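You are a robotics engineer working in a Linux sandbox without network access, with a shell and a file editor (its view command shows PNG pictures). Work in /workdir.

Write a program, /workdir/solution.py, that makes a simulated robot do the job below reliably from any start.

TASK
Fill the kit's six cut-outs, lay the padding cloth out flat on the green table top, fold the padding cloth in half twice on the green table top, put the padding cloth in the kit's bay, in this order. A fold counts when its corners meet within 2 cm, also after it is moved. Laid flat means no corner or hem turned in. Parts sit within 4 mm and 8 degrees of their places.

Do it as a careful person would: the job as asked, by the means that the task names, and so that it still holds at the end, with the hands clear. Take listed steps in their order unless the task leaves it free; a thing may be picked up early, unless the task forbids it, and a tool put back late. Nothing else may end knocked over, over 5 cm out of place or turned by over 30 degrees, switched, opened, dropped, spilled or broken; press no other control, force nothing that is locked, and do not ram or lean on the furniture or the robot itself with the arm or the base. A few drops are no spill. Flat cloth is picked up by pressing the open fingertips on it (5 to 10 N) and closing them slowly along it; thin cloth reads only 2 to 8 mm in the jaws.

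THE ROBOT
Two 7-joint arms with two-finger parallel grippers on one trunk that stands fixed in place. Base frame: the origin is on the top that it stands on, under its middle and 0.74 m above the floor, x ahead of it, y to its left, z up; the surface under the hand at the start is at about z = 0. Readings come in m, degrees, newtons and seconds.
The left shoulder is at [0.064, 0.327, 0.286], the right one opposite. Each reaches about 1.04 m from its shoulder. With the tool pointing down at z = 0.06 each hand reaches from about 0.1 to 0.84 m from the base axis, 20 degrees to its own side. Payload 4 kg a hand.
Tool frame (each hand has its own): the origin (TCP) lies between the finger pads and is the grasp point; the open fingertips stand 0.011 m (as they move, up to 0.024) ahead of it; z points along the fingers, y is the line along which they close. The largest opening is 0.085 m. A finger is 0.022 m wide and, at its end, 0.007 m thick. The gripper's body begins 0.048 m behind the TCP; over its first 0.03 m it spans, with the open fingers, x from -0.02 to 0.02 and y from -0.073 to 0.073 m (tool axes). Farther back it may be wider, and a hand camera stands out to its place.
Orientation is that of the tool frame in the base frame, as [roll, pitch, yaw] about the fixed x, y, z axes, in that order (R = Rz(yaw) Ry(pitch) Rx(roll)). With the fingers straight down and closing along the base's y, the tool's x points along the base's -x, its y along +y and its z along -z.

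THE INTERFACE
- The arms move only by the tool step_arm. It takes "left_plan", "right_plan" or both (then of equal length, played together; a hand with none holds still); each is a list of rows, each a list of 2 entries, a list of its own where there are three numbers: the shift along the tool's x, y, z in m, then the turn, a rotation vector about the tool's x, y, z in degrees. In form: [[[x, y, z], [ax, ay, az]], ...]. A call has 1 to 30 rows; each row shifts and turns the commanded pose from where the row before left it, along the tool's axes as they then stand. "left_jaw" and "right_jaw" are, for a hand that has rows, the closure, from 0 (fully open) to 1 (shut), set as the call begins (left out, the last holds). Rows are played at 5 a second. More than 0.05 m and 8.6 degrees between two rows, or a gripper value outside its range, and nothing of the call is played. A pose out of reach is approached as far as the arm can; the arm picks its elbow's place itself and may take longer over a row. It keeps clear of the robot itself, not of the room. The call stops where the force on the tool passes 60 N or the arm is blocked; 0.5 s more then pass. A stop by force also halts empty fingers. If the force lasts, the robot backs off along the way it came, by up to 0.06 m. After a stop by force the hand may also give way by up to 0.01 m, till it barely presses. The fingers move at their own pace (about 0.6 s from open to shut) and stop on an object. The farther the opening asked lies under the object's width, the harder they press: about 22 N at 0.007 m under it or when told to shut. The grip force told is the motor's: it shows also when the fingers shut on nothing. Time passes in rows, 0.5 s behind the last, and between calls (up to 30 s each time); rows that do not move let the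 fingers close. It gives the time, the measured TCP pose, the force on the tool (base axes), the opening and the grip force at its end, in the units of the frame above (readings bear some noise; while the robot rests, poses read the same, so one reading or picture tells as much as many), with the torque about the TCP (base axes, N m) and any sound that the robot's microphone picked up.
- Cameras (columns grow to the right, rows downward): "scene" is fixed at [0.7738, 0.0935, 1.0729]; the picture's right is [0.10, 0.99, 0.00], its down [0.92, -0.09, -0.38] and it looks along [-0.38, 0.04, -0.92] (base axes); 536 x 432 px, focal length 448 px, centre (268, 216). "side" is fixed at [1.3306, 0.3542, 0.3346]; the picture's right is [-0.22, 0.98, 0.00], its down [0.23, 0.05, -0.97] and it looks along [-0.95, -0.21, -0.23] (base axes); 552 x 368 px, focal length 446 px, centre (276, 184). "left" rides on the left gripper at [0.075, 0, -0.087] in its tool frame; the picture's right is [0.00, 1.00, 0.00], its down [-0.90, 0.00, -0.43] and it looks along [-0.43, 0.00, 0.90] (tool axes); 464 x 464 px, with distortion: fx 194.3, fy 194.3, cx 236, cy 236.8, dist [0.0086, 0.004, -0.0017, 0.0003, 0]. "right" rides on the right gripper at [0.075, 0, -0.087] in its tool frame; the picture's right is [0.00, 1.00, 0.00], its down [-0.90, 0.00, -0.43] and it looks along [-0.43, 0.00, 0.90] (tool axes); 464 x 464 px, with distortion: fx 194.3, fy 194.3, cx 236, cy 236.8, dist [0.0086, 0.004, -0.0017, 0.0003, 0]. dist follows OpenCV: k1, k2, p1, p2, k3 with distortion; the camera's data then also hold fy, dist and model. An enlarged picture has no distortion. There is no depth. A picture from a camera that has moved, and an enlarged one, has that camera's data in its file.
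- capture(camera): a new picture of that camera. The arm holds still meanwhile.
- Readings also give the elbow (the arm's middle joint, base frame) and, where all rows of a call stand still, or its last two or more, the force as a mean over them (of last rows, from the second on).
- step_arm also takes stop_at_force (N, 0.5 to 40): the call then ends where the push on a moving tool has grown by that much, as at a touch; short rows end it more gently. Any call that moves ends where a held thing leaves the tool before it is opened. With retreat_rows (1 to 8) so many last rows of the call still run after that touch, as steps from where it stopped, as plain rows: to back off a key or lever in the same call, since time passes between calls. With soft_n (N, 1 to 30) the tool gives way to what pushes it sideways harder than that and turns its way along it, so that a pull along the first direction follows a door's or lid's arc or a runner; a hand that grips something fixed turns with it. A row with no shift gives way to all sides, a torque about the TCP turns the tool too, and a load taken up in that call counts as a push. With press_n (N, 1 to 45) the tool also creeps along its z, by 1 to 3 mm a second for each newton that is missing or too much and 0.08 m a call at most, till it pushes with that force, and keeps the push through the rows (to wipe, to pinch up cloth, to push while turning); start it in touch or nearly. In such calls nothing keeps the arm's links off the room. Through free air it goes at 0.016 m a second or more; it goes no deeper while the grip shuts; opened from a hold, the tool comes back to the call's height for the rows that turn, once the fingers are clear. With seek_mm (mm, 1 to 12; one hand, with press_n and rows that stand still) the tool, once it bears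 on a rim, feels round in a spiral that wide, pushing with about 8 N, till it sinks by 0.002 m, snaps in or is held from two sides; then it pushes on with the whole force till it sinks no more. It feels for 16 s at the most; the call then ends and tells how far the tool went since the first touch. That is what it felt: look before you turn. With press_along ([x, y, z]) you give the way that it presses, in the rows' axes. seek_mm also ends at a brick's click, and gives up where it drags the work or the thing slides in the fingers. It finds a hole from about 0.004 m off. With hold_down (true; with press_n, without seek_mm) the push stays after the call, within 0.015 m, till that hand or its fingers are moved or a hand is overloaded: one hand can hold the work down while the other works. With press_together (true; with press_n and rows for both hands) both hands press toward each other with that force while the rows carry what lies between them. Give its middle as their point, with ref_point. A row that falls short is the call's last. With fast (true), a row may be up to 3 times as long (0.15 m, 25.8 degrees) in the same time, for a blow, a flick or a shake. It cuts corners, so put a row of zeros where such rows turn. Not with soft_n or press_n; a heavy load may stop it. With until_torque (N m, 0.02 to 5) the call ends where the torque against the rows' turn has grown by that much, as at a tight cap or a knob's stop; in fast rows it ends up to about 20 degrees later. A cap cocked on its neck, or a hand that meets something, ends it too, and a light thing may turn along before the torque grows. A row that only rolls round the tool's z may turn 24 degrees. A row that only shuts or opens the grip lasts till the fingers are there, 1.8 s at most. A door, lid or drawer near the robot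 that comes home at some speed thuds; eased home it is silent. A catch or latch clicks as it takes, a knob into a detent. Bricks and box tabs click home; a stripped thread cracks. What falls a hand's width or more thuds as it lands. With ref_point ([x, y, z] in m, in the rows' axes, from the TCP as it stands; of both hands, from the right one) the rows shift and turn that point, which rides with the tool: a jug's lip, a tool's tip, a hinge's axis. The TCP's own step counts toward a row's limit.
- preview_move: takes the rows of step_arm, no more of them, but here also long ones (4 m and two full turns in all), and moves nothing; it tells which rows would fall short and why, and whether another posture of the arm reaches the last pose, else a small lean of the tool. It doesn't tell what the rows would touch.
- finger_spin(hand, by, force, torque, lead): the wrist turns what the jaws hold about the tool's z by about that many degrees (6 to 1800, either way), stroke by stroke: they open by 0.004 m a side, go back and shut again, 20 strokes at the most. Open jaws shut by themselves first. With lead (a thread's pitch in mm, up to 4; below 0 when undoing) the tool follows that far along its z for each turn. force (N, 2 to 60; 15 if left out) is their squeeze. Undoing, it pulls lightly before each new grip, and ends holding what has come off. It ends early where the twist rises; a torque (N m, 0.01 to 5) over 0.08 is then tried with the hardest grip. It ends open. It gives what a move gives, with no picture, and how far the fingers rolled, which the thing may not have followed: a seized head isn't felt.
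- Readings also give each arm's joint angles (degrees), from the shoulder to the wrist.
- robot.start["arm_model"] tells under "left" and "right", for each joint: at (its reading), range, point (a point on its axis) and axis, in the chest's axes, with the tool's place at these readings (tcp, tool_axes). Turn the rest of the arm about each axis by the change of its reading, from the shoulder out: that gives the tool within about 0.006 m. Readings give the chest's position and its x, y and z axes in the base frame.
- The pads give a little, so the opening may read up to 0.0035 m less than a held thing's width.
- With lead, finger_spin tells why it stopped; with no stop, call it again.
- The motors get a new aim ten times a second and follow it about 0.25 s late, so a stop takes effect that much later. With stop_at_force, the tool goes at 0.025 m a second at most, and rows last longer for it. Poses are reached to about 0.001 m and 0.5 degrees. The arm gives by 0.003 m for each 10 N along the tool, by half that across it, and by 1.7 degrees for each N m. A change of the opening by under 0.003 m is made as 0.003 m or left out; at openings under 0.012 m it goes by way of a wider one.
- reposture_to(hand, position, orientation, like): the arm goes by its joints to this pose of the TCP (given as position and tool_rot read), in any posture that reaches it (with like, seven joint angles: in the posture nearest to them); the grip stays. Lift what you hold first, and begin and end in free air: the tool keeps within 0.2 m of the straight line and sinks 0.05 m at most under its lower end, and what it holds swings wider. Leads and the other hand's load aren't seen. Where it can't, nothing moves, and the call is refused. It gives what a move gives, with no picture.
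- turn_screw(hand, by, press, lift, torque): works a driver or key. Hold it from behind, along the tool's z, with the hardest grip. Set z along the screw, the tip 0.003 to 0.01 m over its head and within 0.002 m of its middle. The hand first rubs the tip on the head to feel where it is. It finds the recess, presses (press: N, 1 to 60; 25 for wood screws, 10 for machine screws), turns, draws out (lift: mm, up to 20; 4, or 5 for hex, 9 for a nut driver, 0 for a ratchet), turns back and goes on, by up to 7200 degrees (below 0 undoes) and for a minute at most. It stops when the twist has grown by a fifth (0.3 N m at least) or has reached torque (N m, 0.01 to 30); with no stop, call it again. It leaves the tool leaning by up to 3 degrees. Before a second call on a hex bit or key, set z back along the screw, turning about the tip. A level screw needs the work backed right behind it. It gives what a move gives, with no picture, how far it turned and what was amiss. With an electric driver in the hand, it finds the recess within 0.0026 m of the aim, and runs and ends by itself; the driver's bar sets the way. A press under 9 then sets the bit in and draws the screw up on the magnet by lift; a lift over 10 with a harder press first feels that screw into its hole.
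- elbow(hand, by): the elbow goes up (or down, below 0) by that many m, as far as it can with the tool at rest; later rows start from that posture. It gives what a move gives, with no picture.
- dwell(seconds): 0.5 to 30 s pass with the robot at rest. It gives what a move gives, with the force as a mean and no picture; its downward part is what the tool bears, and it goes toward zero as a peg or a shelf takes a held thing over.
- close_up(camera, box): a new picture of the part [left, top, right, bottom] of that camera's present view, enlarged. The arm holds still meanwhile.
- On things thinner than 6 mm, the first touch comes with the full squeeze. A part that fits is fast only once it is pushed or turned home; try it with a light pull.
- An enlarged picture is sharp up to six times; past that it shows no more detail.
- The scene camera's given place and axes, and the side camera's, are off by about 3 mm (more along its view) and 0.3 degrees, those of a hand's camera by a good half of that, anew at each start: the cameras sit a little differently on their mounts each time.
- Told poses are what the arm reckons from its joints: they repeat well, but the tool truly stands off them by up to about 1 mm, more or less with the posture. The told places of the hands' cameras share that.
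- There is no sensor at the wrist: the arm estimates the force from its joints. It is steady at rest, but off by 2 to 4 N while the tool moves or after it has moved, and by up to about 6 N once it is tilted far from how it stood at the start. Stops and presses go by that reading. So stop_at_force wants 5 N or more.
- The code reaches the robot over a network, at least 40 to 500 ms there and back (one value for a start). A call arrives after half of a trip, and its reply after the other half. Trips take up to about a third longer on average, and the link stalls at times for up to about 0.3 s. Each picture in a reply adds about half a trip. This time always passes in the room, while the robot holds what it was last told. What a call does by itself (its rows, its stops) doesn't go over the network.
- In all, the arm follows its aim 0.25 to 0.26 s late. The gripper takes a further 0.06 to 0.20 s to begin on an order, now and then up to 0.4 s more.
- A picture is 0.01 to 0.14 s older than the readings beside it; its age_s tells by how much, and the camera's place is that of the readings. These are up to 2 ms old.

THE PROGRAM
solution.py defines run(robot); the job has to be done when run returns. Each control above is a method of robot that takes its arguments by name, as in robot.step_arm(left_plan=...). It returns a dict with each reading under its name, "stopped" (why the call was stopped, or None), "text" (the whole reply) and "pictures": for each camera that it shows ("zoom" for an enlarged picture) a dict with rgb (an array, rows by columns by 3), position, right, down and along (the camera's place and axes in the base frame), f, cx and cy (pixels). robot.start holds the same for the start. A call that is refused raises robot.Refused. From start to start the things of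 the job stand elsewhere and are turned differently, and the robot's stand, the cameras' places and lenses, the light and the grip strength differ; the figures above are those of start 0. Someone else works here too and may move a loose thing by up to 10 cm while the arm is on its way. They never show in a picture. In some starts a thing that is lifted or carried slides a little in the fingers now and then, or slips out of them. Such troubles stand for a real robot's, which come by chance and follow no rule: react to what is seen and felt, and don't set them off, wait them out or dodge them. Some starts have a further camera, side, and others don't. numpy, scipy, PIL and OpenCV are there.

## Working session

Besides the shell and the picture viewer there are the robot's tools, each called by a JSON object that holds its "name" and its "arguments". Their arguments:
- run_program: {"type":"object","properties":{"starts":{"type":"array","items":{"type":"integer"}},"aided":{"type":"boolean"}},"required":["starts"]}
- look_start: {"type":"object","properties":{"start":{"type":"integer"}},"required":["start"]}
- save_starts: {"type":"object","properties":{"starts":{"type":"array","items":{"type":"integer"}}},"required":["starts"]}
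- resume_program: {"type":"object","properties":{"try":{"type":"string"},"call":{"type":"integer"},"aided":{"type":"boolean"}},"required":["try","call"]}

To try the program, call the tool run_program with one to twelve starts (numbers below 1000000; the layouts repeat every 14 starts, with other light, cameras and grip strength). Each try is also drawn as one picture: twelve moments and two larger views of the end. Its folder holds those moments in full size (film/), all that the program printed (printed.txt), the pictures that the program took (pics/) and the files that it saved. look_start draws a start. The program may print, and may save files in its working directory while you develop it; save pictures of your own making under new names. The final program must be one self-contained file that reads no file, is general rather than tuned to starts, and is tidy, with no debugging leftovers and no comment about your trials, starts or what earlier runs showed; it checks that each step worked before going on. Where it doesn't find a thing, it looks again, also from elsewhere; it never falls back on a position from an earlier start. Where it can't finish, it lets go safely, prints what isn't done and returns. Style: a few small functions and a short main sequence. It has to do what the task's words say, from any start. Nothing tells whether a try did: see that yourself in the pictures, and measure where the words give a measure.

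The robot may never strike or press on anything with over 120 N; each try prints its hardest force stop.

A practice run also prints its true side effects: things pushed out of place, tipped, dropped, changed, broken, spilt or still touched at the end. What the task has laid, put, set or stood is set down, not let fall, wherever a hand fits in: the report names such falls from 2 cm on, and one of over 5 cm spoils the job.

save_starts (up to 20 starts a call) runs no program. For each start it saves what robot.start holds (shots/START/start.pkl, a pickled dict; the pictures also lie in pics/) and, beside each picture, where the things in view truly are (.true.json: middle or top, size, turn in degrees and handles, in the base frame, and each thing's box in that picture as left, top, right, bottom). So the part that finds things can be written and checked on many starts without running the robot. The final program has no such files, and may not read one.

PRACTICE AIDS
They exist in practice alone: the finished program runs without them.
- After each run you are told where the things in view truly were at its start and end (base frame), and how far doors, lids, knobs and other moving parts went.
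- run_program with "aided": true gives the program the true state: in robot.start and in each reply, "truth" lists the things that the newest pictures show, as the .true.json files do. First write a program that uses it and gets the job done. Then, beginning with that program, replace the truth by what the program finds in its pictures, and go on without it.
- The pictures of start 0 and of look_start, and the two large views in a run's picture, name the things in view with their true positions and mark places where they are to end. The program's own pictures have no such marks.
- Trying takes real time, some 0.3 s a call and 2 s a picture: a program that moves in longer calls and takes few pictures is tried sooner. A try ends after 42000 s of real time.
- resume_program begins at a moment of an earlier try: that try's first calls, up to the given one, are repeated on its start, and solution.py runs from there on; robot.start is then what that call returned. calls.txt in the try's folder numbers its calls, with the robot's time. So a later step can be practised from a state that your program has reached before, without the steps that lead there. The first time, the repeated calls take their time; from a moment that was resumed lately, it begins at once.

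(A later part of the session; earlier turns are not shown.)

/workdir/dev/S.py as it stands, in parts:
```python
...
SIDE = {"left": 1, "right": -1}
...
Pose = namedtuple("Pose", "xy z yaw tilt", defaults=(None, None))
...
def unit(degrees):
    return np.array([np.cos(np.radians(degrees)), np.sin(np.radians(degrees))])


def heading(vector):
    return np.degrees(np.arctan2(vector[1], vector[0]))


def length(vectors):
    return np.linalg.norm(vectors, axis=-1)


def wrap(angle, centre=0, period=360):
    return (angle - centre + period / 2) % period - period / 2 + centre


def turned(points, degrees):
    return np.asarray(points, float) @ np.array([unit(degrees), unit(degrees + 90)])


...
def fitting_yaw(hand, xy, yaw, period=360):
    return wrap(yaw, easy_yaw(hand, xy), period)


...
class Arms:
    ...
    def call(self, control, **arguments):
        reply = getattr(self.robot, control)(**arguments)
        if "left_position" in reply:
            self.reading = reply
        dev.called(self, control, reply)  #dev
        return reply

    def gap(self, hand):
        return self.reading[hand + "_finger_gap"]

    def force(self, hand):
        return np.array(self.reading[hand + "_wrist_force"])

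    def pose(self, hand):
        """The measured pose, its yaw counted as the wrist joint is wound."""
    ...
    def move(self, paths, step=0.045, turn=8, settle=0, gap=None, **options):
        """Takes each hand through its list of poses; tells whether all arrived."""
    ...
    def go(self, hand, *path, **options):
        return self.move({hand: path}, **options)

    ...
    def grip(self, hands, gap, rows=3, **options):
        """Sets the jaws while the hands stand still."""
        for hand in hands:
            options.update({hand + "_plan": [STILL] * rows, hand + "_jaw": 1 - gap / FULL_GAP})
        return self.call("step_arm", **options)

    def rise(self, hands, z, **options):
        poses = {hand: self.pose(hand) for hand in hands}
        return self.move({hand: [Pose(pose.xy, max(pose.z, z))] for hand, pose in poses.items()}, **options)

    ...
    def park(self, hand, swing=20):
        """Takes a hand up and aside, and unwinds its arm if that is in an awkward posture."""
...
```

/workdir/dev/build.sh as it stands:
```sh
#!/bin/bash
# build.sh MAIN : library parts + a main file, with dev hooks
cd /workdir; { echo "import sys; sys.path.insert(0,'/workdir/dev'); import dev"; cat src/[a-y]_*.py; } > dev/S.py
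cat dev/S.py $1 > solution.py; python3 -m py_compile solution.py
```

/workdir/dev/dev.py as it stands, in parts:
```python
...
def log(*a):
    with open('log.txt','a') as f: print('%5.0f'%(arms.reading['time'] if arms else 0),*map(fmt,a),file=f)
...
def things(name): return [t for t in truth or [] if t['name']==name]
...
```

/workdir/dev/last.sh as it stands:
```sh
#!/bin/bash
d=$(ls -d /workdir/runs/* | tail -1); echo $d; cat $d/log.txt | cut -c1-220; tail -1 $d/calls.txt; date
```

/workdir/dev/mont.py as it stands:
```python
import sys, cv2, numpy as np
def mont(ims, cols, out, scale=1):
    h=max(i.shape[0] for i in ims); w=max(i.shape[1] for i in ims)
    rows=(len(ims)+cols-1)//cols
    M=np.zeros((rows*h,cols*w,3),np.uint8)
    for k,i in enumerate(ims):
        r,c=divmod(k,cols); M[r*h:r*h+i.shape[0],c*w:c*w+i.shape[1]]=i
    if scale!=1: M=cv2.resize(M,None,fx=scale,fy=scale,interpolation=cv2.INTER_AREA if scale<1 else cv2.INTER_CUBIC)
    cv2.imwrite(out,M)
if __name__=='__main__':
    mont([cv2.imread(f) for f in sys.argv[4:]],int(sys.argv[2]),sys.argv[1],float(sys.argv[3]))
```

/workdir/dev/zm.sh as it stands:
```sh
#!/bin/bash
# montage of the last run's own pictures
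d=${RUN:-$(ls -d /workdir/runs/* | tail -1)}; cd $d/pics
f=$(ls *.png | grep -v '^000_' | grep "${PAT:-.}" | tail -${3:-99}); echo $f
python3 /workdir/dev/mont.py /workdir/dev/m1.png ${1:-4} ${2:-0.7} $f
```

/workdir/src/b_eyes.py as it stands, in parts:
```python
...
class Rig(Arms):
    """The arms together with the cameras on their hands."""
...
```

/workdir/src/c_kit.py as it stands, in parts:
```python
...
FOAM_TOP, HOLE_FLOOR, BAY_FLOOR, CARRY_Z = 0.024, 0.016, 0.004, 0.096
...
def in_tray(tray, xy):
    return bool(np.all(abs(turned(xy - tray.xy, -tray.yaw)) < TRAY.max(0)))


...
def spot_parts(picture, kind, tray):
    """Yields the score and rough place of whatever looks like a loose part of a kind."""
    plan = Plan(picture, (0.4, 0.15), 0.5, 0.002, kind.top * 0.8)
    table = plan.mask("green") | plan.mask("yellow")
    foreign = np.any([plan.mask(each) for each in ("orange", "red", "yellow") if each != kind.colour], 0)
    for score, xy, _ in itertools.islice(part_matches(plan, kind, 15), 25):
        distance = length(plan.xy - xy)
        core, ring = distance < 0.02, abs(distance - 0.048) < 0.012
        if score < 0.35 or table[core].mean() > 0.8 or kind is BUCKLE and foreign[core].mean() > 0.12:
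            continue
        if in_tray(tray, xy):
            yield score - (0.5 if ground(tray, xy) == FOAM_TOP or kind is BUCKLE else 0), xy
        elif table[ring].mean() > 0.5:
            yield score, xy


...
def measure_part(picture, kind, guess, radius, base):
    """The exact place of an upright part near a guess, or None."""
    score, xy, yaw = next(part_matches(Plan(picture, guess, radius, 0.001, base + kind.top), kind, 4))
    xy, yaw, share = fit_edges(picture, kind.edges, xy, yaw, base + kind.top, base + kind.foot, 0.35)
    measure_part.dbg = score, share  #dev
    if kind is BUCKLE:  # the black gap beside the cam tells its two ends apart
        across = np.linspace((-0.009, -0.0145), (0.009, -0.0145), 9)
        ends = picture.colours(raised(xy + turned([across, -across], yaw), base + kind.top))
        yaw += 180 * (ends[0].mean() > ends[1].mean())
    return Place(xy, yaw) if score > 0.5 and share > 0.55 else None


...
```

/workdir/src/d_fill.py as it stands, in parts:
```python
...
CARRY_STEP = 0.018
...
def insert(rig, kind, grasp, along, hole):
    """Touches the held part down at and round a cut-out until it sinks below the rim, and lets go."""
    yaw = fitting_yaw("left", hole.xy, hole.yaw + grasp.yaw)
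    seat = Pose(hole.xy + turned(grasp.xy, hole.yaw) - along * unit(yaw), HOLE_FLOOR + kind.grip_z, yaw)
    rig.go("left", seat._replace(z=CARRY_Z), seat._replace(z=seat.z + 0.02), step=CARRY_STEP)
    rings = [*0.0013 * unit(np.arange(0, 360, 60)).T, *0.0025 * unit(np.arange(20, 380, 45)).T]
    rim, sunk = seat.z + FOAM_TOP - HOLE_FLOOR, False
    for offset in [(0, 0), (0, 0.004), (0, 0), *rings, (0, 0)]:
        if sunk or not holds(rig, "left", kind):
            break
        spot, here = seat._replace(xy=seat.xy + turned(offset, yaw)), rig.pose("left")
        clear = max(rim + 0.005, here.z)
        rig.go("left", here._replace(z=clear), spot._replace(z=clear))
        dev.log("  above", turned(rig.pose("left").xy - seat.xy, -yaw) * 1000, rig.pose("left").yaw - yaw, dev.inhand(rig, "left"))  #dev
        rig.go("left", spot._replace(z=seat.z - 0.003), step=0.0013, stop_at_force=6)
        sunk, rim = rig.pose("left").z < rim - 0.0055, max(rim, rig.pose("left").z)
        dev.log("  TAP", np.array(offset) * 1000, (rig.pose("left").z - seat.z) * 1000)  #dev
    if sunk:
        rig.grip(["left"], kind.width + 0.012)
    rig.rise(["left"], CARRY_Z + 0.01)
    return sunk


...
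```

```bash
cd /workdir && for d in runs/044_*; do echo == $d $(grep bias $d/log.txt) taps $(grep -E "TAP|FILL" $d/log.txt | awk '/FILL/{printf " |"} /TAP/{printf " %s",$NF}'); grep -E "FAILED|DONE|COVERED|short|left the tool|None|fall short" $d/log.txt | grep -v "again None" | cut -c1-150; done
```

```text
== runs/044_start0 36 bias [ 0.7047 -0.9121] taps | -0.2 | 0.3 | 0.4 | 8.4 8.7 0.6 | 8.7 9.8 9.6 9.8 1.8 | 0.5
   55    stopped: stopped in row 2 (left hand): the held thing left the tool; the commanded pose is now the measured one
  152    stopped: stopped in row 7 (left hand): the held thing left the tool; the commanded pose is now the measured one
  152   hole None [0.0002003 0]
  158   seated None [0.5362 0.07895] [[0.599 0.214 0.029] -134 0]
  214    stopped: stopped in row 2 (left hand): the held thing left the tool; the commanded pose is now the measured one
  409 DONE calls [217]
== runs/044_start1 34 bias [1.5916 1.291 ] taps | 0.6 | -0.1 | 0.4 | 0.2 | -0.9 | -0.3
  220 DONE calls [134]
== runs/044_start10 26 bias [2.628 2.3347] taps | -0.8 | 6.8 7.6 -0.6 | 0.5 | 0.7 | 10.3 10.3 10.1 10.2 10.2 10.3 2.4 | 10.8 11.4 11 3.3
  308 DONE calls [187]
== runs/044_start13 29 bias [ 0.0181 -0.3279] taps | 0.2 | 0.1 | 0.4 | 2.9 10.7 2.8 | 10 10.4 10 10.1 9.6 10.3 10 10.2 10 10.6 10.2 10 10.4 10.1 10.2 9.8 2.1 | 10.2 10.6 10.2 2.2
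  400 DONE calls [209]
== runs/044_start2 38 bias [2.2335 1.0932] taps | 0.4 | 5.1 5.4 5.5 5.1 5.3 5.1 5.1 5.3 5.3 5.3 5.3 5.4 5.4 5.2 6 13.3 13.3 13.3 0.6 | 2.3 | 7.8 8.3 0.5 | -0.3 | 0.2
   91    stopped: stopped in row 16 (left hand): the held thing left the tool; the commanded pose is now the measured one
   94   seated None [0.2194 0.3056] [[0.646 0.166 0.029] 50 0]
  102   study left coil [0.454 0.042] 180.1 None [0.1483 0.4444]
  416 DONE calls [222]
== runs/044_start3 28 bias [-0.3075 -0.8662] taps | 0.5 | 7.5 8.3 0.3 | 0.5 | 0.3 | -0.8 | -0.2
  273    short right 0.02594 [0.1462 0.3115 0.088 ] 199.7 at [  0.1639   0.3014   0.1041 200.2002   0.1532   0.1629] [81.6 55.4 2.9 55.2 -2.6 69.6 -58
  274    short right 0.02618 [0.1459 0.3111 0.088 ] 199.7 at [  0.1641   0.3014   0.1041 200.2002   0.1532   0.1629] [81.6 55.4 2.9 55.2 -2.6 69.6 -58
  438 DONE calls [235]
== runs/044_start6 26 bias [ 0.0815 -1.2205] taps | 0.2 | 4.5 12.6 4.5 | 0 | 0.5 | 13.3 13.7 13.2 13.3 13.5 13.7 5.5 | 0.7
  121    stopped: stopped in row 1 (right hand): the held thing left the tool; the commanded pose is now the measured one
  236    stopped: stopped in row 1 (right hand): the held thing left the tool; the commanded pose is now the measured one
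  304    stopped: stopped in row 11 (left hand): the held thing left the tool; the commanded pose is now the measured one
  304   hole None [0.2924 0.122]
  309   hole None [0.4993 0.8049]
  530 DONE calls [298]
== runs/044_start8 29 bias [ 0.0847 -1.2685] taps | 0.1 | 0.6 | -0.2 | -0.3
  138   study left buckle [0.4   0.172] 180.1 None [0.6531 0.2895]
  180   seated None [0.4954 0.8947] [[0.649 0.265 0.026] 45 0]
  188   study left buckle [0.326 0.11 ] 179.8 None [0.4962 0.02632]
  218   study left buckle [ 0.206 -0.056] 150 None [0.3902 0.05263]
  221   study left buckle [0.328 0.178] 150.1 None [0.2667 0]
  223   study left buckle [0.39  0.198] 150 None [0.4409 0.02632]
  226   study left buckle [0.466 0.018] 150 None [0.4029 0]
  229   study left buckle [0.242 0.004] 150 None [0.3234 0]
  231    short left 0.1395 [-0.1055 -0.0658  0.088 ] 133 at [  0.0333  -0.0523   0.0878 140.0001  -0.1409  -0.0123] [71.7 33 -31.1 115.2 26.9 38.9 -80
  231   study left buckle [-0.068 -0.106] 133 None [0.4538 0]
  239   study left buckle [0.6539 0.2607] 134.9 None [0.4785 0.8421]
  241   study left buckle [0.648 0.264] 134.6 None [0.4819 0.3947]
  243   study left buckle [0.648 0.262] 134.6 None [0.483 0.3947]
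  245   study left buckle [0.702 0.22 ] 134.6 None [0.4891 0.7895]
  245 FAILED no loose buckle was found
```

```bash
cd /workdir && python3 - <<'E'
def sub(f,a,b):
    s=open(f).read(); assert s.count(a)==1,(f,a,s.count(a)); open(f,'w').write(s.replace(a,b))
sub('src/c_kit.py','if score > 0.5 and share > 0.55 else None','if score > 0.4 and share > 0.55 and score + share > 1.15 else None')
sub('src/c_kit.py','''        if in_tray(tray, xy):
            yield''','''        if xy[0] < 0.04 or length(xy) < 0.1:
            continue
        if in_tray(tray, xy):
            yield''')
sub('src/d_fill.py','''        spot, here = seat._replace(xy=seat.xy + turned(offset, yaw)), rig.pose("left")
        clear = max(rim + 0.005, here.z)
        rig.go("left", here._replace(z=clear), spot._replace(z=clear))''','''        spot = seat._replace(xy=seat.xy + turned(offset, yaw))
        rig.go("left", rig.pose("left")._replace(z=clear), spot._replace(z=clear))''')
sub('src/d_fill.py','''    rig.go("left", seat._replace(z=CARRY_Z), seat._replace(z=seat.z + 0.02), step=CARRY_STEP)
''','''    clear = seat.z + 0.018
    rig.go("left", seat._replace(z=CARRY_Z), seat._replace(z=clear), step=CARRY_STEP)
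''')
E
for r in 026 031 033 039; do ls runs/${r}_start0/pics | grep png | tail -6 | tr '\n' ' '; ls runs/${r}_start0 | tr '\n' ' '; echo; tail -12 runs/${r}_start0/log.txt | cut -c1-200; done
python3 dev/mont.py dev/m1.png 4 0.75 $(ls runs/026_start0/pics/*zoom.png | tail -4) $(ls runs/031_start0/pics/*zoom.png | tail -2) $(ls runs/033_start0/pics/*zoom.png | tail -2)
```

```text
233_zoom.png 238_scene.png 239_zoom.png 243_zoom.png calls.txt film film.png log.txt pics printed.txt solution.py 
   cloth [[0.411, 0.33, 0.037], [0.592, 0.085, 0.049], [0.566, 0.077, 0.301], [0.399, 0.284, 0.316]] open 0.16 top 0.318 {}
   cloth [[0.308, 0.26, 0.003], [0.519, 0.042, 0.001], [0.328, -0.168, 0.008], [0.16, 0.043, 0.022]] open 0.85 top 0.024 {}
   cloth [[0.309, 0.261, 0.004], [0.519, 0.042, 0.001], [0.336, -0.176, 0.001], [0.13, 0.033, 0.023]] open 0.92 top 0.023 {}
80.58734202384949 420.8
259_side.png 260_zoom.png 262_zoom.png 266_scene.png 267_zoom.png 268_zoom.png calls.txt film film.png log.txt pics printed.txt solution.py 
   q right [-42.7, 6.4, -44.4, 84.6, 4.5, 90.7, 91.2]
{'left': (array([0.14407077, 0.03414269]), np.float64(140.55006207640542)), 'right': (array([ 0.33344973, -0.15706601]), np.float64(140.55006207640542))}
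shut left t 449.6 p [0.1438, 0.034, 0.0261] rot [179.8, -0.2, -39.2] F [-0.3, 0.3, 5.2] gap 0.002 21.9
shut right t 449.6 p [0.3344, -0.1563, 0.0259] rot [-179.9, -0.1, -39.3] F [1.9, 1.5, 4.8] gap 0.006 2.8
    uv [[0.4, -0.035, 0.004], [0.395, -0.337, 0.001], [0.127, -0.356, 0.024], [0.127, -0.087, 0.014]] 0.94 0.024
0.1345596100731768
    uv [[0.4, -0.035, 0.004], [0.395, -0.337, 0.001], [0.268, -0.35, 0.129], [0.243, -0.081, 0.122]] 0.59 0.129
    uv [[0.393, -0.035, 0.006], [0.402, -0.337, 0.001], [0.399, -0.345, 0.033], [0.371, -0.074, 0.023]] 0.48 0.033
[[0.37, -0.065, 0.036], [0.397, -0.335, 0.037]]
    uv [[0.395, -0.035, 0.007], [0.402, -0.337, 0.001], [0.412, -0.343, 0.033], [0.385, -0.063, 0.027]] 0.49 0.033
    uv [[0.395, -0.035, 0.005], [0.402, -0.337, 0.001], [0.427, -0.344, 0.015], [0.396, -0.052, 0.003]] 0.49 0.017
105.48820972442627 465.8
281_zoom.png 283_side.png 284_zoom.png 291_scene.png 292_zoom.png 293_zoom.png calls.txt film film.png k1.png log.txt pics printed.txt solution.py 
    uv [[0.395, -0.035, 0.005], [0.402, -0.337, 0.001], [0.427, -0.344, 0.015], [0.396, -0.052, 0.003]] 0.49 0.017
[0.37855601 0.09426093] 0.16136324405670166 0.32453787326812744 139.9783592224121
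{'left': (array([0.52619814, 0.04925105]), np.float64(229.9783592224121)), 'right': (array([ 0.45369891, -0.04134345]), np.float64(49.97835922241211))} {'left': array([0.32055616, 0.21890553]), 'right
shut left t 486.6 p [0.5282, 0.0476, 0.0273] rot [-179.8, -0.1, 50.1] F [0.3, 0.5, 6.7] gap 0.0036 22.3
shut right t 486.6 p [0.4548, -0.0433, 0.0269] rot [179.7, -0.1, -130.0] F [2.7, 0.3, 5.0] gap 0.0029 21.8
    uv [[0.397, -0.054, 0.005], [0.395, -0.342, 0.001], [0.425, -0.339, 0.007], [0.401, -0.071, 0.002]] 0.46 0.019
    uv [[0.398, -0.053, 0.005], [0.382, -0.204, 0.105], [0.413, -0.201, 0.111], [0.401, -0.071, 0.002]] 0.3 0.126
    uv [[0.398, -0.049, 0.001], [0.37, -0.076, 0.011], [0.4, -0.072, 0.017], [0.402, -0.064, 0.003]] 0.23 0.032
[[0.382, -0.073, 0.036], [0.266, -0.08, 0.036]]
    uv [[0.4, -0.05, 0.004], [0.366, -0.079, 0.023], [0.395, -0.064, 0.04], [0.403, -0.065, 0.002]] 0.24 0.04
    uv [[0.4, -0.05, 0.004], [0.366, -0.069, 0.017], [0.39, -0.025, 0.011], [0.403, -0.065, 0.002]] 0.25 0.038
113.08534979820251 505.4
304_zoom.png 308_side.png 309_zoom.png 311_zoom.png 314_zoom.png 315_zoom.png calls.txt film film.png k1.png log.txt pics printed.txt solution.py 
   q left [-14.6, 26.2, -10.8, 63.4, 4.3, 90.8, 5.1]
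   q right [13.1, 22.9, 43.7, 78.9, -15.8, 84.5, 29.7]
    uv [[0.4, -0.05, 0.004], [0.366, -0.069, 0.017], [0.39, -0.025, 0.011], [0.403, -0.065, 0.002]] 0.25 0.038
-0.20858935777509516
shut left t 526.7 p [0.3677, 0.0932, 0.0277] rot [179.9, -0.1, 44.8] F [-0.7, 0.6, 5.8] gap 0.0048 3.3
    uv [[0.402, -0.066, 0.004], [0.367, -0.084, 0.017], [0.393, -0.041, 0.01], [0.406, -0.081, 0.002]] 0.24 0.04
    uv [[0.4, -0.115, 0.032], [0.366, -0.074, 0.059], [0.373, -0.071, 0.014], [0.393, -0.105, 0.048]] 0.09 0.196
    uv [[0.576, -0.047, 0.045], [0.536, -0.081, 0.071], [0.532, -0.073, 0.026], [0.565, -0.056, 0.06]] 0.09 0.207
    uv [[0.591, -0.044, 0.005], [0.582, -0.078, 0.022], [0.542, -0.068, 0.016], [0.587, -0.054, 0.006]] 0.23 0.04
    uv [[0.591, -0.044, 0.005], [0.581, -0.078, 0.022], [0.54, -0.068, 0.015], [0.587, -0.054, 0.006]] 0.24 0.037
120.11417436599731 547.1
```

View /workdir/dev/m1.png

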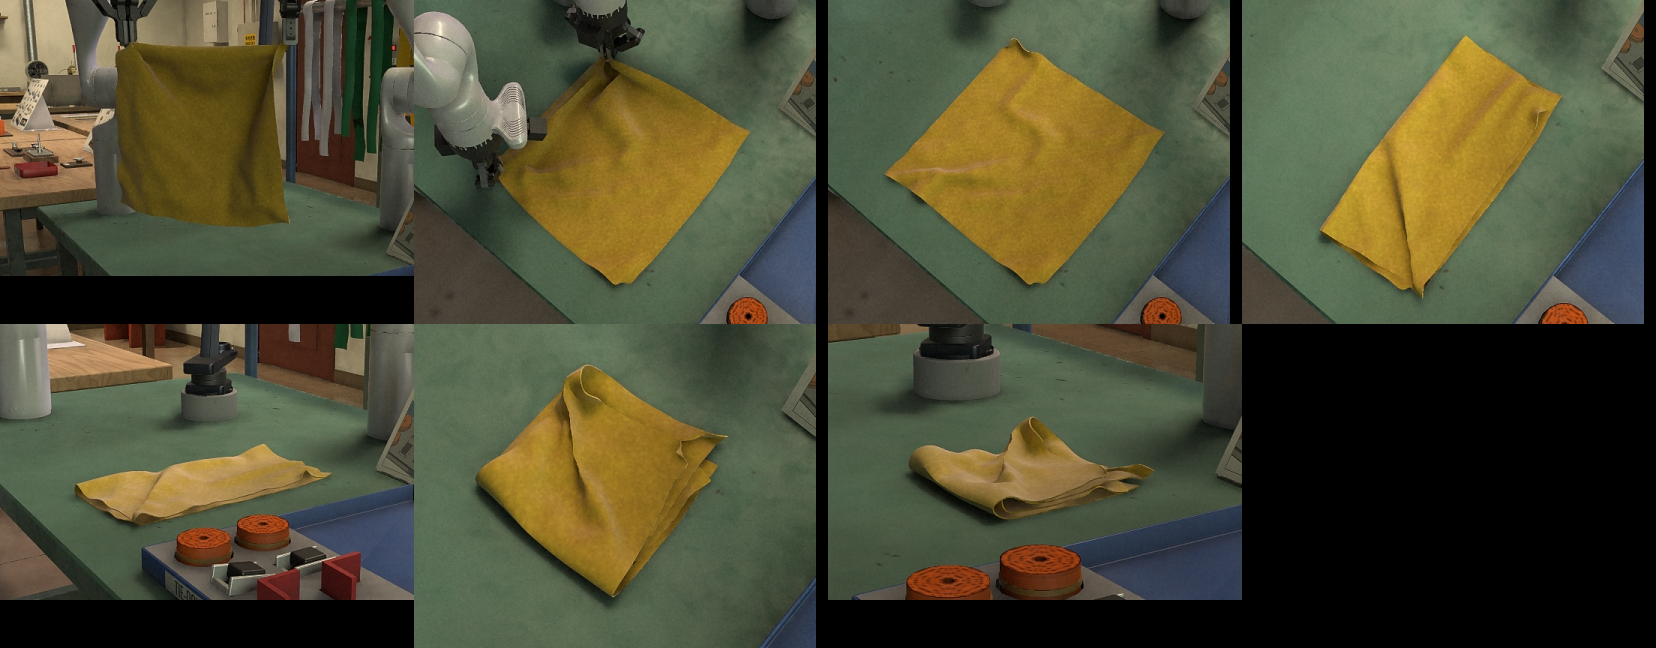

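```bash
cd /workdir && cat > src/e_cloth.py <<'E'


# ---------------------------------------------------------------- handling cloth

CLOTH, PINCH = 0.3, 0.042


def pinch(rig, poses, width=PINCH, force=9):
    """Presses the open fingertips on cloth and closes them; tells whether all hands have some."""
    rig.move({hand: [pose._replace(z=max(rig.pose(hand).z, 0.09)), pose._replace(z=0.07)]
              for hand, pose in poses.items()}, gap=width)
    rig.move({hand: [pose._replace(z=0.027)] for hand, pose in poses.items()}, step=0.015)
    rig.grip(poses, width, rows=5, press_n=force)
    rig.grip(poses, 0.005, rows=2, press_n=force)
    rig.move({hand: [rig.pose(hand)._replace(z=rig.pose(hand).z + 0.0022)] for hand in poses})
    rig.grip(poses, 0, rows=1)
    dev.log("  pinched", [(h, rig.gap(h), rig.reading[h + "_grasp_force"], rig.pose(h).z) for h in poses])  #dev
    return all(rig.gap(hand) > 0.001 for hand in poses)


def hem_pose(hand, point, outward, width=PINCH):
    """A pinch square to a hem, with one finger on the table just outside it."""
    xy = point + outward * (0.004 - width / 2)
    return Pose(xy, 0, fitting_yaw(hand, xy, heading(outward) + 90, 180))
E
cat >> dev/dev.py <<'E'
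def cloth():
    t=things('padding cloth'); return np.array(t[0]['own_corners']) if t else None
YAW=[45]
def cl(tag=''):
    t=things('padding cloth')
    if not t: log('  #',tag,'not in view'); return None
    t=t[0]; C=np.array(t['own_corners']); y=np.radians(YAW[0]); U=np.c_[C[:,:2]@[np.cos(y),np.sin(y)],C[:,:2]@[-np.sin(y),np.cos(y)],C[:,2]]
    d=lambda i,j:int(round(1000*np.linalg.norm(C[i]-C[j])))
    log('  #',tag,' '.join('(%d %d %d)'%tuple(np.round(p*1000)) for p in U),'open',t['lies_open'],'top',t['top_z'],'sides',[d(i,(i+1)%4) for i in range(4)],'diag',[d(0,2),d(1,3)]); return C
def snap(rig,cam='scene',rad=0.24,c=None):
    p=rig.call('capture',camera=cam)['pictures'][cam] if cam not in CAM else CAM[cam]; CAM[cam]=p
    if c is None:
        t=things('padding cloth'); c=t[0]['centre'] if t else [0.33,0.04,0]
    d=np.array(c)-p['position']; z=d@p['along']; u=p['cx']+p['f']*(d@p['right'])/z; v=p['cy']+p['f']*(d@p['down'])/z; k=p['f']*rad/z; H,W=p['rgb'].shape[:2]
    rig.call('close_up',camera=cam,box=[float(np.clip(x,0,n)) for x,n in((u-k,W),(v-k,H),(u+k,W),(v+k,H))])
CAM={}
def uv(u,v): y=np.radians(YAW[0]); return u*np.array([np.cos(y),np.sin(y)])+v*np.array([-np.sin(y),np.cos(y)])
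E
cat > dev/x4.py <<'E'

def nrm(v): return v/length(v)
def run(robot):
    rig=Rig(robot); rig.park('left'); rig.park('right'); dev.snap(rig); C=dev.cl('start')[:,:2]
    # re-lay from the far hem (corners 0,1), which faces +u
    a,b=C[0],C[1]; e=nrm(a-b); n=turned(e,-90)
    P={'left':hem_pose('left',a-0.022*e,n),'right':hem_pose('right',b+0.022*e,n)}
    dev.log(P); pinch(rig,P); dev.cl('pinched')
    mid=dev.uv(0.41,-0.19); e=unit(135); n=unit(45); half=0.15-0.022+0.001
    Y={h:wrap(135,P[h].yaw,180) for h in P}
    def at(d,z): return {h:Pose(mid+n*d+e*half*SIDE[h],z,Y[h]) for h in P}
    def path(L,**k): S=[at(*x) for x in L]; return rig.move({h:[s[h] for s in S] for h in P},**k)
    path([(-0.03,0.08),(-0.15,0.22),(-0.3,0.33)],step=0.03,settle=6); dev.cl('hang'); dev.snap(rig,'side',0.25)
    path([(-0.26,0.28),(-0.17,0.22),(-0.09,0.15),(-0.05,0.08),(-0.02,0.03)],step=0.025); dev.cl('laid'); dev.snap(rig)
    rig.grip(P,0,rows=4,press_n=4); dev.cl('pressed')
    S=at(0,rig.pose('left').z); rig.move({h:[S[h]] for h in P},step=0.01,gap=0.042,press_n=4); dev.cl('opened')
    rig.rise(P,0.15); dev.cl('risen'); rig.park('left'); rig.park('right'); dev.snap(rig); dev.cl('end')
E
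dev/build.sh dev/x4.py
```

```text
(no output)
```

{"name": "resume_program", "arguments": {"try": "026_start0", "call": 186, "aided": true}}

```text
start 0: the program ran to its end; ended at 491 s after 26 calls; force stops 0; side effects: none; picture: runs/045_start0/film.png
truly, at the start (base frame, m): lashing coil middle [0.396, -0.081, 0.013], turned -134.0 degrees; small cam buckle middle [0.424, 0.202, 0.01], turned -72.0 degrees; edge guard middle [0.487, 0.149, 0.018], turned -156.0 degrees; lashing coil middle [0.497, -0.009, 0.013], turned 40.0 degrees; small cam buckle middle [0.368, 0.095, 0.01], turned 47.0 degrees; edge guard middle [0.283, 0.094, 0.018], turned -145.0 degrees; padding cloth middle [0.198, -0.143, 0.019], its own corners [[0.172, -0.244, 0.007], [0.242, -0.173, 0.002], [0.282, -0.114, 0.001], [0.143, -0.093, 0.002]], 21% lying open; green table top top [0.276, 0.163, 0.0], turned 45.0 degrees; kit's bay top [0.54, 0.365, 0.004], turned 45.0 degrees; leaflet middle [0.362, 0.521, 0.133], turned 42.0 degrees; kit tray middle [0.594, 0.311, 0.012], turned 45.0 degrees
truly, at the end (base frame, m): lashing coil middle [0.598, 0.214, 0.029], turned -129.0 degrees; small cam buckle middle [0.649, 0.265, 0.026], turned 45.0 degrees; edge guard middle [0.697, 0.313, 0.034], turned 45.0 degrees; lashing coil middle [0.646, 0.165, 0.029], turned 40.0 degrees; small cam buckle middle [0.699, 0.216, 0.03], turned 45.0 degrees; edge guard middle [0.745, 0.266, 0.034], turned 45.0 degrees; padding cloth middle [0.343, 0.06, 0.003], its own corners [[0.32, 0.262, 0.003], [0.53, 0.056, 0.001], [0.341, -0.162, 0.001], [0.15, 0.063, 0.028]], 90% lying open; green table top top [0.276, 0.163, 0.0], turned 45.0 degrees; kit's bay top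 [0.54, 0.365, 0.004], turned 45.0 degrees; leaflet middle [0.362, 0.521, 0.133], turned 42.0 degrees; kit tray middle [0.594, 0.311, 0.012], turned 45.0 degrees
```

```bash
cd /workdir && dev/last.sh; PAT=zoom dev/zm.sh 4 0.75 4
```

```text
/workdir/runs/045_start0
  428 reposture left [128.1 -49.1 92.6 58.3 52.8 108.1 -11.4]
  441   # start (403 -34 4) (397 -337 1) (113 -362 1) (115 -69 23) open 0.92 top 0.023 sides [303 285 294 290] diag [438 390]
  441 {left:[[0.312  0.2334] 0 133.8 None] right:[[0.4915 0.0461] 0 133.8 None]}
  460   pinched [[left 0.0023 22.3 0.0259] [right 0.0023 22.1 0.0258]]
  460   # pinched (387 -40 5) (381 -336 1) (121 -360 1) (137 -62 25) open 0.85 top 0.025 sides [296 261 299 252] diag [417 367]
  465   # hang (113 -41 312) (103 -346 293) (94 -360 37) (89 -66 40) open 0.09 top 0.32 sides [306 257 294 274] diag [422 377]
  472   # laid (390 -44 8) (389 -338 1) (126 -356 1) (150 -59 27) open 0.84 top 0.027 sides [294 264 299 242] diag [409 368]
  474   # pressed (390 -44 7) (389 -338 1) (126 -356 1) (150 -59 27) open 0.84 top 0.027 sides [294 264 299 242] diag [409 368]
  475   # opened (407 -42 3) (414 -335 1) (127 -356 1) (151 -62 28) open 0.88 top 0.028 sides [294 289 296 258] diag [421 381]
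  478   # risen (412 -41 3) (414 -335 1) (127 -356 1) (151 -62 28) open 0.9 top 0.028 sides [294 289 296 263] diag [425 381]
  490   # end (412 -41 3) (414 -335 1) (127 -356 1) (151 -62 28) open 0.9 top 0.028 sides [294 289 296 263] diag [425 381]
212 490.3 s close_up
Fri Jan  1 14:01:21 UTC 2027
233_zoom.png 243_zoom.png 245_zoom.png 253_zoom.png
```

View /workdir/dev/m1.png

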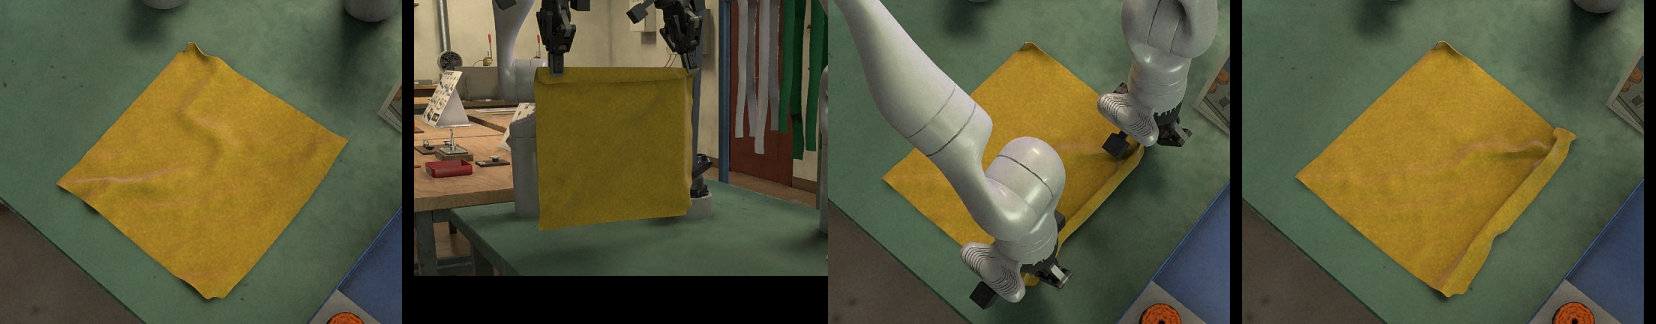

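```bash
cd /workdir && cat > dev/x4.py <<'E'

def nrm(v): return v/length(v)
def relay(rig,mode,slack,i=0,j=1,sgn=1):
    C=dev.cloth()[:,:2]
    a,b=C[i],C[j]; e=nrm(a-b); n=turned(e,-90)*sgn
    if mode=='X': P={'left':hem_pose('left',a-0.02*e,n),'right':hem_pose('right',b+0.02*e,n)}; half=0.15-0.02-slack/2; back=0.02
    else: P={'left':hem_pose('left',a-0.016*n,e),'right':hem_pose('right',b-0.016*n,-e)}; half=0.15-0.038-slack/2; back=0.016
    pinch(rig,P); dev.cl('pinched')
    mid=dev.uv(0.26+0.15*sgn,-0.19); e=unit(135); n=unit(45)*sgn
    Y={h:wrap(135 if mode=='X' else 45,P[h].yaw,180) for h in P}
    def at(d,z,w=0): return {h:Pose(mid+n*d+e*(half+w)*SIDE[h],z,Y[h]) for h in P}
    def path(L,**k): S=[at(*x) for x in L]; return rig.move({h:[s[h] for s in S] for h in P},**k)
    path([(-0.03,0.08),(-0.15,0.22),(-0.3,0.33)],step=0.03,settle=6); dev.cl('hang'); dev.snap(rig,'side',0.25)
    path([(-0.26,0.28),(-0.17,0.22),(-0.09,0.15),(-0.05,0.08),(-0.02,0.03)],step=0.025); dev.cl('laid'); dev.snap(rig)
    rig.grip(P,0,rows=4,press_n=4)
    S=at(0.008,rig.pose('left').z) if mode=='X' else at(-0.02,rig.pose('left').z,0.028+slack/2)
    rig.move({h:[S[h]] for h in P},step=0.01,gap=0.056,press_n=4); dev.cl('opened')
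    rig.rise(P,0.15); dev.cl('risen'); rig.park('left'); rig.park('right'); dev.snap(rig); dev.cl('end')
def run(robot):
    rig=Rig(robot); rig.park('left'); rig.park('right'); dev.snap(rig); dev.cl('start')
    relay(rig,'X',0.016)
E
dev/build.sh dev/x4.py
```

```text
(no output)
```

{"name": "resume_program", "arguments": {"try": "026_start0", "call": 186, "aided": true}}

```text
start 0: the program ran to its end; ended at 490 s after 26 calls; force stops 0; side effects: none; picture: runs/046_start0/film.png
truly, at the start (base frame, m): lashing coil middle [0.396, -0.081, 0.013], turned -134.0 degrees; small cam buckle middle [0.424, 0.202, 0.01], turned -72.0 degrees; edge guard middle [0.487, 0.149, 0.018], turned -156.0 degrees; lashing coil middle [0.497, -0.009, 0.013], turned 40.0 degrees; small cam buckle middle [0.368, 0.095, 0.01], turned 47.0 degrees; edge guard middle [0.283, 0.094, 0.018], turned -145.0 degrees; padding cloth middle [0.198, -0.143, 0.019], its own corners [[0.172, -0.244, 0.007], [0.242, -0.173, 0.002], [0.282, -0.114, 0.001], [0.143, -0.093, 0.002]], 21% lying open; green table top top [0.276, 0.163, 0.0], turned 45.0 degrees; kit's bay top [0.54, 0.365, 0.004], turned 45.0 degrees; leaflet middle [0.362, 0.521, 0.133], turned 42.0 degrees; kit tray middle [0.594, 0.311, 0.012], turned 45.0 degrees
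truly, at the end (base frame, m): lashing coil middle [0.598, 0.214, 0.029], turned -129.0 degrees; small cam buckle middle [0.649, 0.265, 0.026], turned 45.0 degrees; edge guard middle [0.697, 0.313, 0.034], turned 45.0 degrees; lashing coil middle [0.646, 0.165, 0.029], turned 40.0 degrees; small cam buckle middle [0.699, 0.216, 0.03], turned 45.0 degrees; edge guard middle [0.745, 0.266, 0.034], turned 45.0 degrees; padding cloth middle [0.365, 0.064, 0.005], its own corners [[0.326, 0.252, 0.001], [0.526, 0.069, 0.001], [0.402, -0.145, 0.001], [0.178, 0.047, 0.027]], 75% lying open; green table top top [0.276, 0.163, 0.0], turned 45.0 degrees; kit's bay top [0.54, 0.365, 0.004], turned 45.0 degrees; leaflet middle [0.362, 0.521, 0.133], turned 42.0 degrees; kit tray middle [0.594, 0.311, 0.012], turned 45.0 degrees
```

```bash
cd /workdir && dev/last.sh; sed -i "s/relay(rig,'X',0.016)/relay(rig,'H',0.004)/" dev/x4.py; dev/build.sh dev/x4.py
```

```text
/workdir/runs/046_start0
  428 reposture left [128.1 -49.1 92.6 58.3 52.8 108.1 -11.4]
  441   # start (403 -34 4) (397 -337 1) (113 -362 1) (115 -69 23) open 0.92 top 0.023 sides [303 285 294 290] diag [438 390]
  460   pinched [[left 0.0032 3.5 0.0262] [right 0.0068 8 0.0264]]
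  460   # pinched (387 -40 11) (383 -336 1) (125 -364 1) (132 -66 25) open 0.86 top 0.025 sides [296 259 299 258] diag [417 369]
  466   # hang (112 -49 317) (100 -334 290) (88 -376 61) (97 -86 40) open 0.13 top 0.319 sides [286 233 292 280] diag [416 353]
  472   # laid (392 -54 15) (390 -330 1) (182 -386 1) (160 -92 27) open 0.73 top 0.032 sides [277 215 296 235] diag [393 332]
  476   # opened (408 -52 1) (421 -323 1) (182 -387 1) (159 -93 27) open 0.76 top 0.032 sides [272 247 296 254] diag [404 350]
  478   # risen (409 -52 1) (421 -323 1) (182 -387 1) (159 -93 27) open 0.75 top 0.031 sides [271 247 296 254] diag [404 350]
  480    short left 0.0238 [0.5066 0.2015 0.3   ] None at [  0.4889   0.2064   0.2848 135.      -0.1414  -0.1414] [9.3 20.5 -9.6 85.8 3.7 74 25.7]
  490   # end (409 -52 1) (421 -323 1) (182 -387 1) (159 -93 27) open 0.75 top 0.031 sides [271 247 296 254] diag [404 350]
212 489.9 s close_up
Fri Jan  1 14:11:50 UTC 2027
```

{"name": "resume_program", "arguments": {"try": "026_start0", "call": 186, "aided": true}}

```text
start 0: the program ran to its end; ended at 489 s after 26 calls; force stops 0; side effects: none; picture: runs/047_start0/film.png
truly, at the start (base frame, m): lashing coil middle [0.396, -0.081, 0.013], turned -134.0 degrees; small cam buckle middle [0.424, 0.202, 0.01], turned -72.0 degrees; edge guard middle [0.487, 0.149, 0.018], turned -156.0 degrees; lashing coil middle [0.497, -0.009, 0.013], turned 40.0 degrees; small cam buckle middle [0.368, 0.095, 0.01], turned 47.0 degrees; edge guard middle [0.283, 0.094, 0.018], turned -145.0 degrees; padding cloth middle [0.198, -0.143, 0.019], its own corners [[0.172, -0.244, 0.007], [0.242, -0.173, 0.002], [0.282, -0.114, 0.001], [0.143, -0.093, 0.002]], 21% lying open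; green table top top [0.276, 0.163, 0.0], turned 45.0 degrees; kit's bay top [0.54, 0.365, 0.004], turned 45.0 degrees; leaflet middle [0.362, 0.521, 0.133], turned 42.0 degrees; kit tray middle [0.594, 0.311, 0.012], turned 45.0 degrees
truly, at the end (base frame, m): lashing coil middle [0.598, 0.214, 0.029], turned -129.0 degrees; small cam buckle middle [0.649, 0.265, 0.026], turned 45.0 degrees; edge guard middle [0.697, 0.313, 0.034], turned 45.0 degrees; lashing coil middle [0.646, 0.165, 0.029], turned 40.0 degrees; small cam buckle middle [0.699, 0.216, 0.03], turned 45.0 degrees; edge guard middle [0.745, 0.266, 0.034], turned 45.0 degrees; padding cloth middle [0.328, 0.047, 0.003], its own corners [[0.321, 0.256, 0.015], [0.515, 0.068, 0.001], [0.361, -0.149, 0.001], [0.144, 0.034, 0.03]], 90% lying open; green table top top [0.276, 0.163, 0.0], turned 45.0 degrees; kit's bay top [0.54, 0.365, 0.004], turned 45.0 degrees; leaflet middle [0.362, 0.521, 0.133], turned 42.0 degrees; kit tray middle [0.594, 0.311, 0.012], turned 45.0 degrees
```

```bash
cd /workdir && dev/last.sh; python3 dev/mont.py dev/m1.png 3 0.85 $(ls runs/046_start0/pics/*zoom.png | tail -3) $(ls runs/047_start0/pics/*zoom.png | tail -3)
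```

```text
/workdir/runs/047_start0
  428 reposture left [128.1 -49.1 92.6 58.3 52.8 108.1 -11.4]
  441   # start (403 -34 4) (397 -337 1) (113 -362 1) (115 -69 23) open 0.92 top 0.023 sides [303 285 294 290] diag [438 390]
  460   pinched [[left 0.0029 22.2 0.0259] [right 0.0072 7 0.0259]]
  460   # pinched (407 -59 14) (401 -312 1) (112 -363 1) (115 -71 25) open 0.91 top 0.025 sides [253 293 293 293] diag [423 375]
  466   # hang (131 -78 319) (131 -296 295) (112 -346 44) (78 -59 61) open 0.21 top 0.321 sides [219 256 289 264] diag [384 337]
  472   # laid (409 -81 17) (417 -300 4) (150 -361 1) (127 -76 30) open 0.84 top 0.031 sides [220 274 287 282] diag [382 367]
  476   # opened (408 -46 15) (412 -316 1) (150 -361 1) (126 -78 30) open 0.9 top 0.03 sides [271 266 285 284] diag [407 374]
  477   # risen (408 -46 15) (412 -316 1) (150 -361 1) (126 -78 30) open 0.9 top 0.03 sides [271 266 285 284] diag [407 374]
  488   # end (408 -46 15) (412 -316 1) (150 -361 1) (126 -78 30) open 0.9 top 0.03 sides [271 266 285 284] diag [407 374]
212 488.4 s close_up
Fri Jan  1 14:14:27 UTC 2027
```

View /workdir/dev/m1.png

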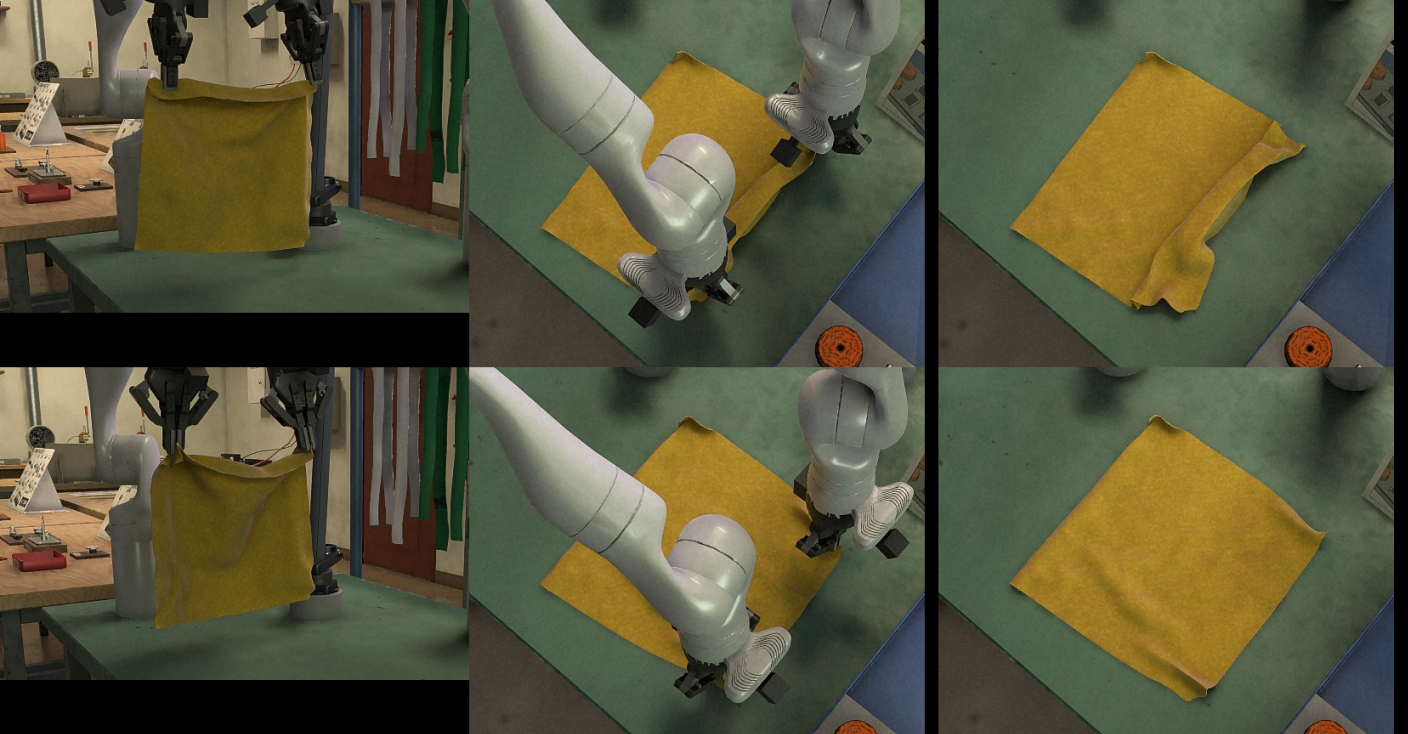

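```bash
cd /workdir && cat > dev/x5.py <<'E'

def slide(rig,h,p,d,F,yaw=180,gap=0.0):
    rig.go(h,Pose(p,0.09,yaw),Pose(p,0.035,yaw),gap=gap); rig.go(h,Pose(p,0.027,yaw),step=0.005)
    rig.grip([h],gap,rows=5,press_n=F); dev.log('z',rig.pose(h).z,rig.force(h)); dev.cl('pressed')
    rig.go(h,Pose(p+d,rig.pose(h).z,yaw),step=0.004,press_n=F); dev.log('z',rig.pose(h).z,rig.force(h)); dev.cl('slid')
    rig.rise([h],0.09); dev.cl('risen')
def run(robot):
    rig=Rig(robot); rig.park('left'); rig.park('right'); dev.snap(rig); dev.cl('start')
    slide(rig,'left',dev.uv(0.37,-0.075),dev.uv(0,0.02),3)
    slide(rig,'left',dev.uv(0.385,-0.315),dev.uv(-0.02,0),3,yaw=135)
    rig.park('left'); dev.snap(rig)
    pinch(rig,{'left':Pose(dev.uv(0.33,-0.19),0,225)},width=0.05); dev.cl('pinched')
    rig.rise(['left'],0.12,step=0.02); dev.cl('lifted'); dev.snap(rig,'side',0.2)
    rig.rise(['left'],0.2,step=0.02); dev.cl('lifted'); dev.snap(rig,'side',0.2)
E
dev/build.sh dev/x5.py
```

```text
(no output)
```

{"name": "resume_program", "arguments": {"try": "031_start0", "call": 207, "aided": true}}

```text
start 0: the program ran to its end; ended at 520 s after 30 calls; force stops 0; side effects: lk cloth is still touched; picture: runs/048_start0/film.png
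truly, at the start (base frame, m): lashing coil middle [0.396, -0.081, 0.013], turned -134.0 degrees; small cam buckle middle [0.424, 0.202, 0.01], turned -72.0 degrees; edge guard middle [0.487, 0.149, 0.018], turned -156.0 degrees; lashing coil middle [0.497, -0.009, 0.013], turned 40.0 degrees; small cam buckle middle [0.368, 0.095, 0.01], turned 47.0 degrees; edge guard middle [0.283, 0.094, 0.018], turned -145.0 degrees; padding cloth middle [0.198, -0.143, 0.019], its own corners [[0.172, -0.244, 0.007], [0.242, -0.173, 0.002], [0.282, -0.114, 0.001], [0.143, -0.093, 0.002]], 21% lying open; green table top top [0.276, 0.163, 0.0], turned 45.0 degrees; kit's bay top [0.54, 0.365, 0.004], turned 45.0 degrees; leaflet middle [0.362, 0.521, 0.133], turned 42.0 degrees; kit tray middle [0.594, 0.311, 0.012], turned 45.0 degrees
truly, at the end (base frame, m): lashing coil middle [0.598, 0.214, 0.029], turned -129.0 degrees; small cam buckle middle [0.649, 0.265, 0.026], turned 45.0 degrees; edge guard middle [0.697, 0.313, 0.034], turned 45.0 degrees; lashing coil middle [0.646, 0.165, 0.029], turned 40.0 degrees; small cam buckle middle [0.699, 0.216, 0.03], turned 45.0 degrees; edge guard middle [0.745, 0.266, 0.034], turned 45.0 degrees; padding cloth middle [0.368, 0.098, 0.111], its own corners [[0.4, 0.155, 0.01], [0.393, 0.139, 0.054], [0.427, 0.141, 0.05], [0.398, 0.156, 0.038]], 8% lying open; green table top top [0.276, 0.163, 0.0], turned 45.0 degrees; kit's bay top [0.54, 0.365, 0.004], turned 45.0 degrees; kit tray middle [0.594, 0.311, 0.012], turned 45.0 degrees; leaflet middle [0.362, 0.521, 0.133], turned 42.0 degrees
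```

```bash
cd /workdir && dev/last.sh; PAT=zoom dev/zm.sh 4 0.75 4
```

```text
/workdir/runs/048_start0
  474   # start (395 -35 5) (402 -337 1) (427 -344 15) (396 -52 3) open 0.49 top 0.017 sides [301 30 293 17] diag [310 284]
  482 z 0.0266 [-0.8 -0.3  3.1]
  482   # pressed (395 -35 5) (402 -337 1) (427 -344 15) (397 -51 3) open 0.49 top 0.017 sides [301 30 294 16] diag [310 286]
  484 z 0.0267 [ 0.1 -0.2  2.3]
  484   # slid (395 -16 4) (408 -319 1) (434 -325 16) (397 -30 3) open 0.5 top 0.016 sides [304 31 298 15] diag [312 289]
  485   # risen (395 -16 4) (408 -319 1) (434 -325 16) (396 -30 3) open 0.5 top 0.016 sides [304 31 298 14] diag [312 289]
  491 z 0.0268 [-1.2 -0.6  3.4]
  491   # pressed (395 -16 4) (409 -318 1) (431 -325 15) (396 -30 3) open 0.49 top 0.016 sides [303 28 298 14] diag [312 289]
  493 z 0.0267 [1.1 0.2 2.2]
  493   # slid (397 -19 4) (390 -319 1) (410 -330 16) (398 -33 3) open 0.49 top 0.017 sides [300 28 297 14] diag [311 286]
  494   # risen (397 -19 4) (391 -320 1) (416 -328 13) (398 -33 3) open 0.5 top 0.017 sides [301 29 296 14] diag [310 287]
  514   pinched [[left 0.0032 21.4 0.0264]]
  514   # pinched (398 -39 5) (390 -302 1) (416 -308 11) (397 -55 3) open 0.43 top 0.033 sides [263 29 253 16] diag [269 247]
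  516   # lifted (395 -86 5) (388 -241 1) (416 -244 1) (396 -105 3) open 0.27 top 0.112 sides [155 28 141 19] diag [159 137]
  520   # lifted (392 -161 12) (375 -172 55) (400 -198 49) (391 -161 39) open 0.08 top 0.195 sides [47 37 40 27] diag [53 25]
237 519.8 s close_up
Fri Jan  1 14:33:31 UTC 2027
255_zoom.png 269_zoom.png 278_zoom.png 280_zoom.png
```

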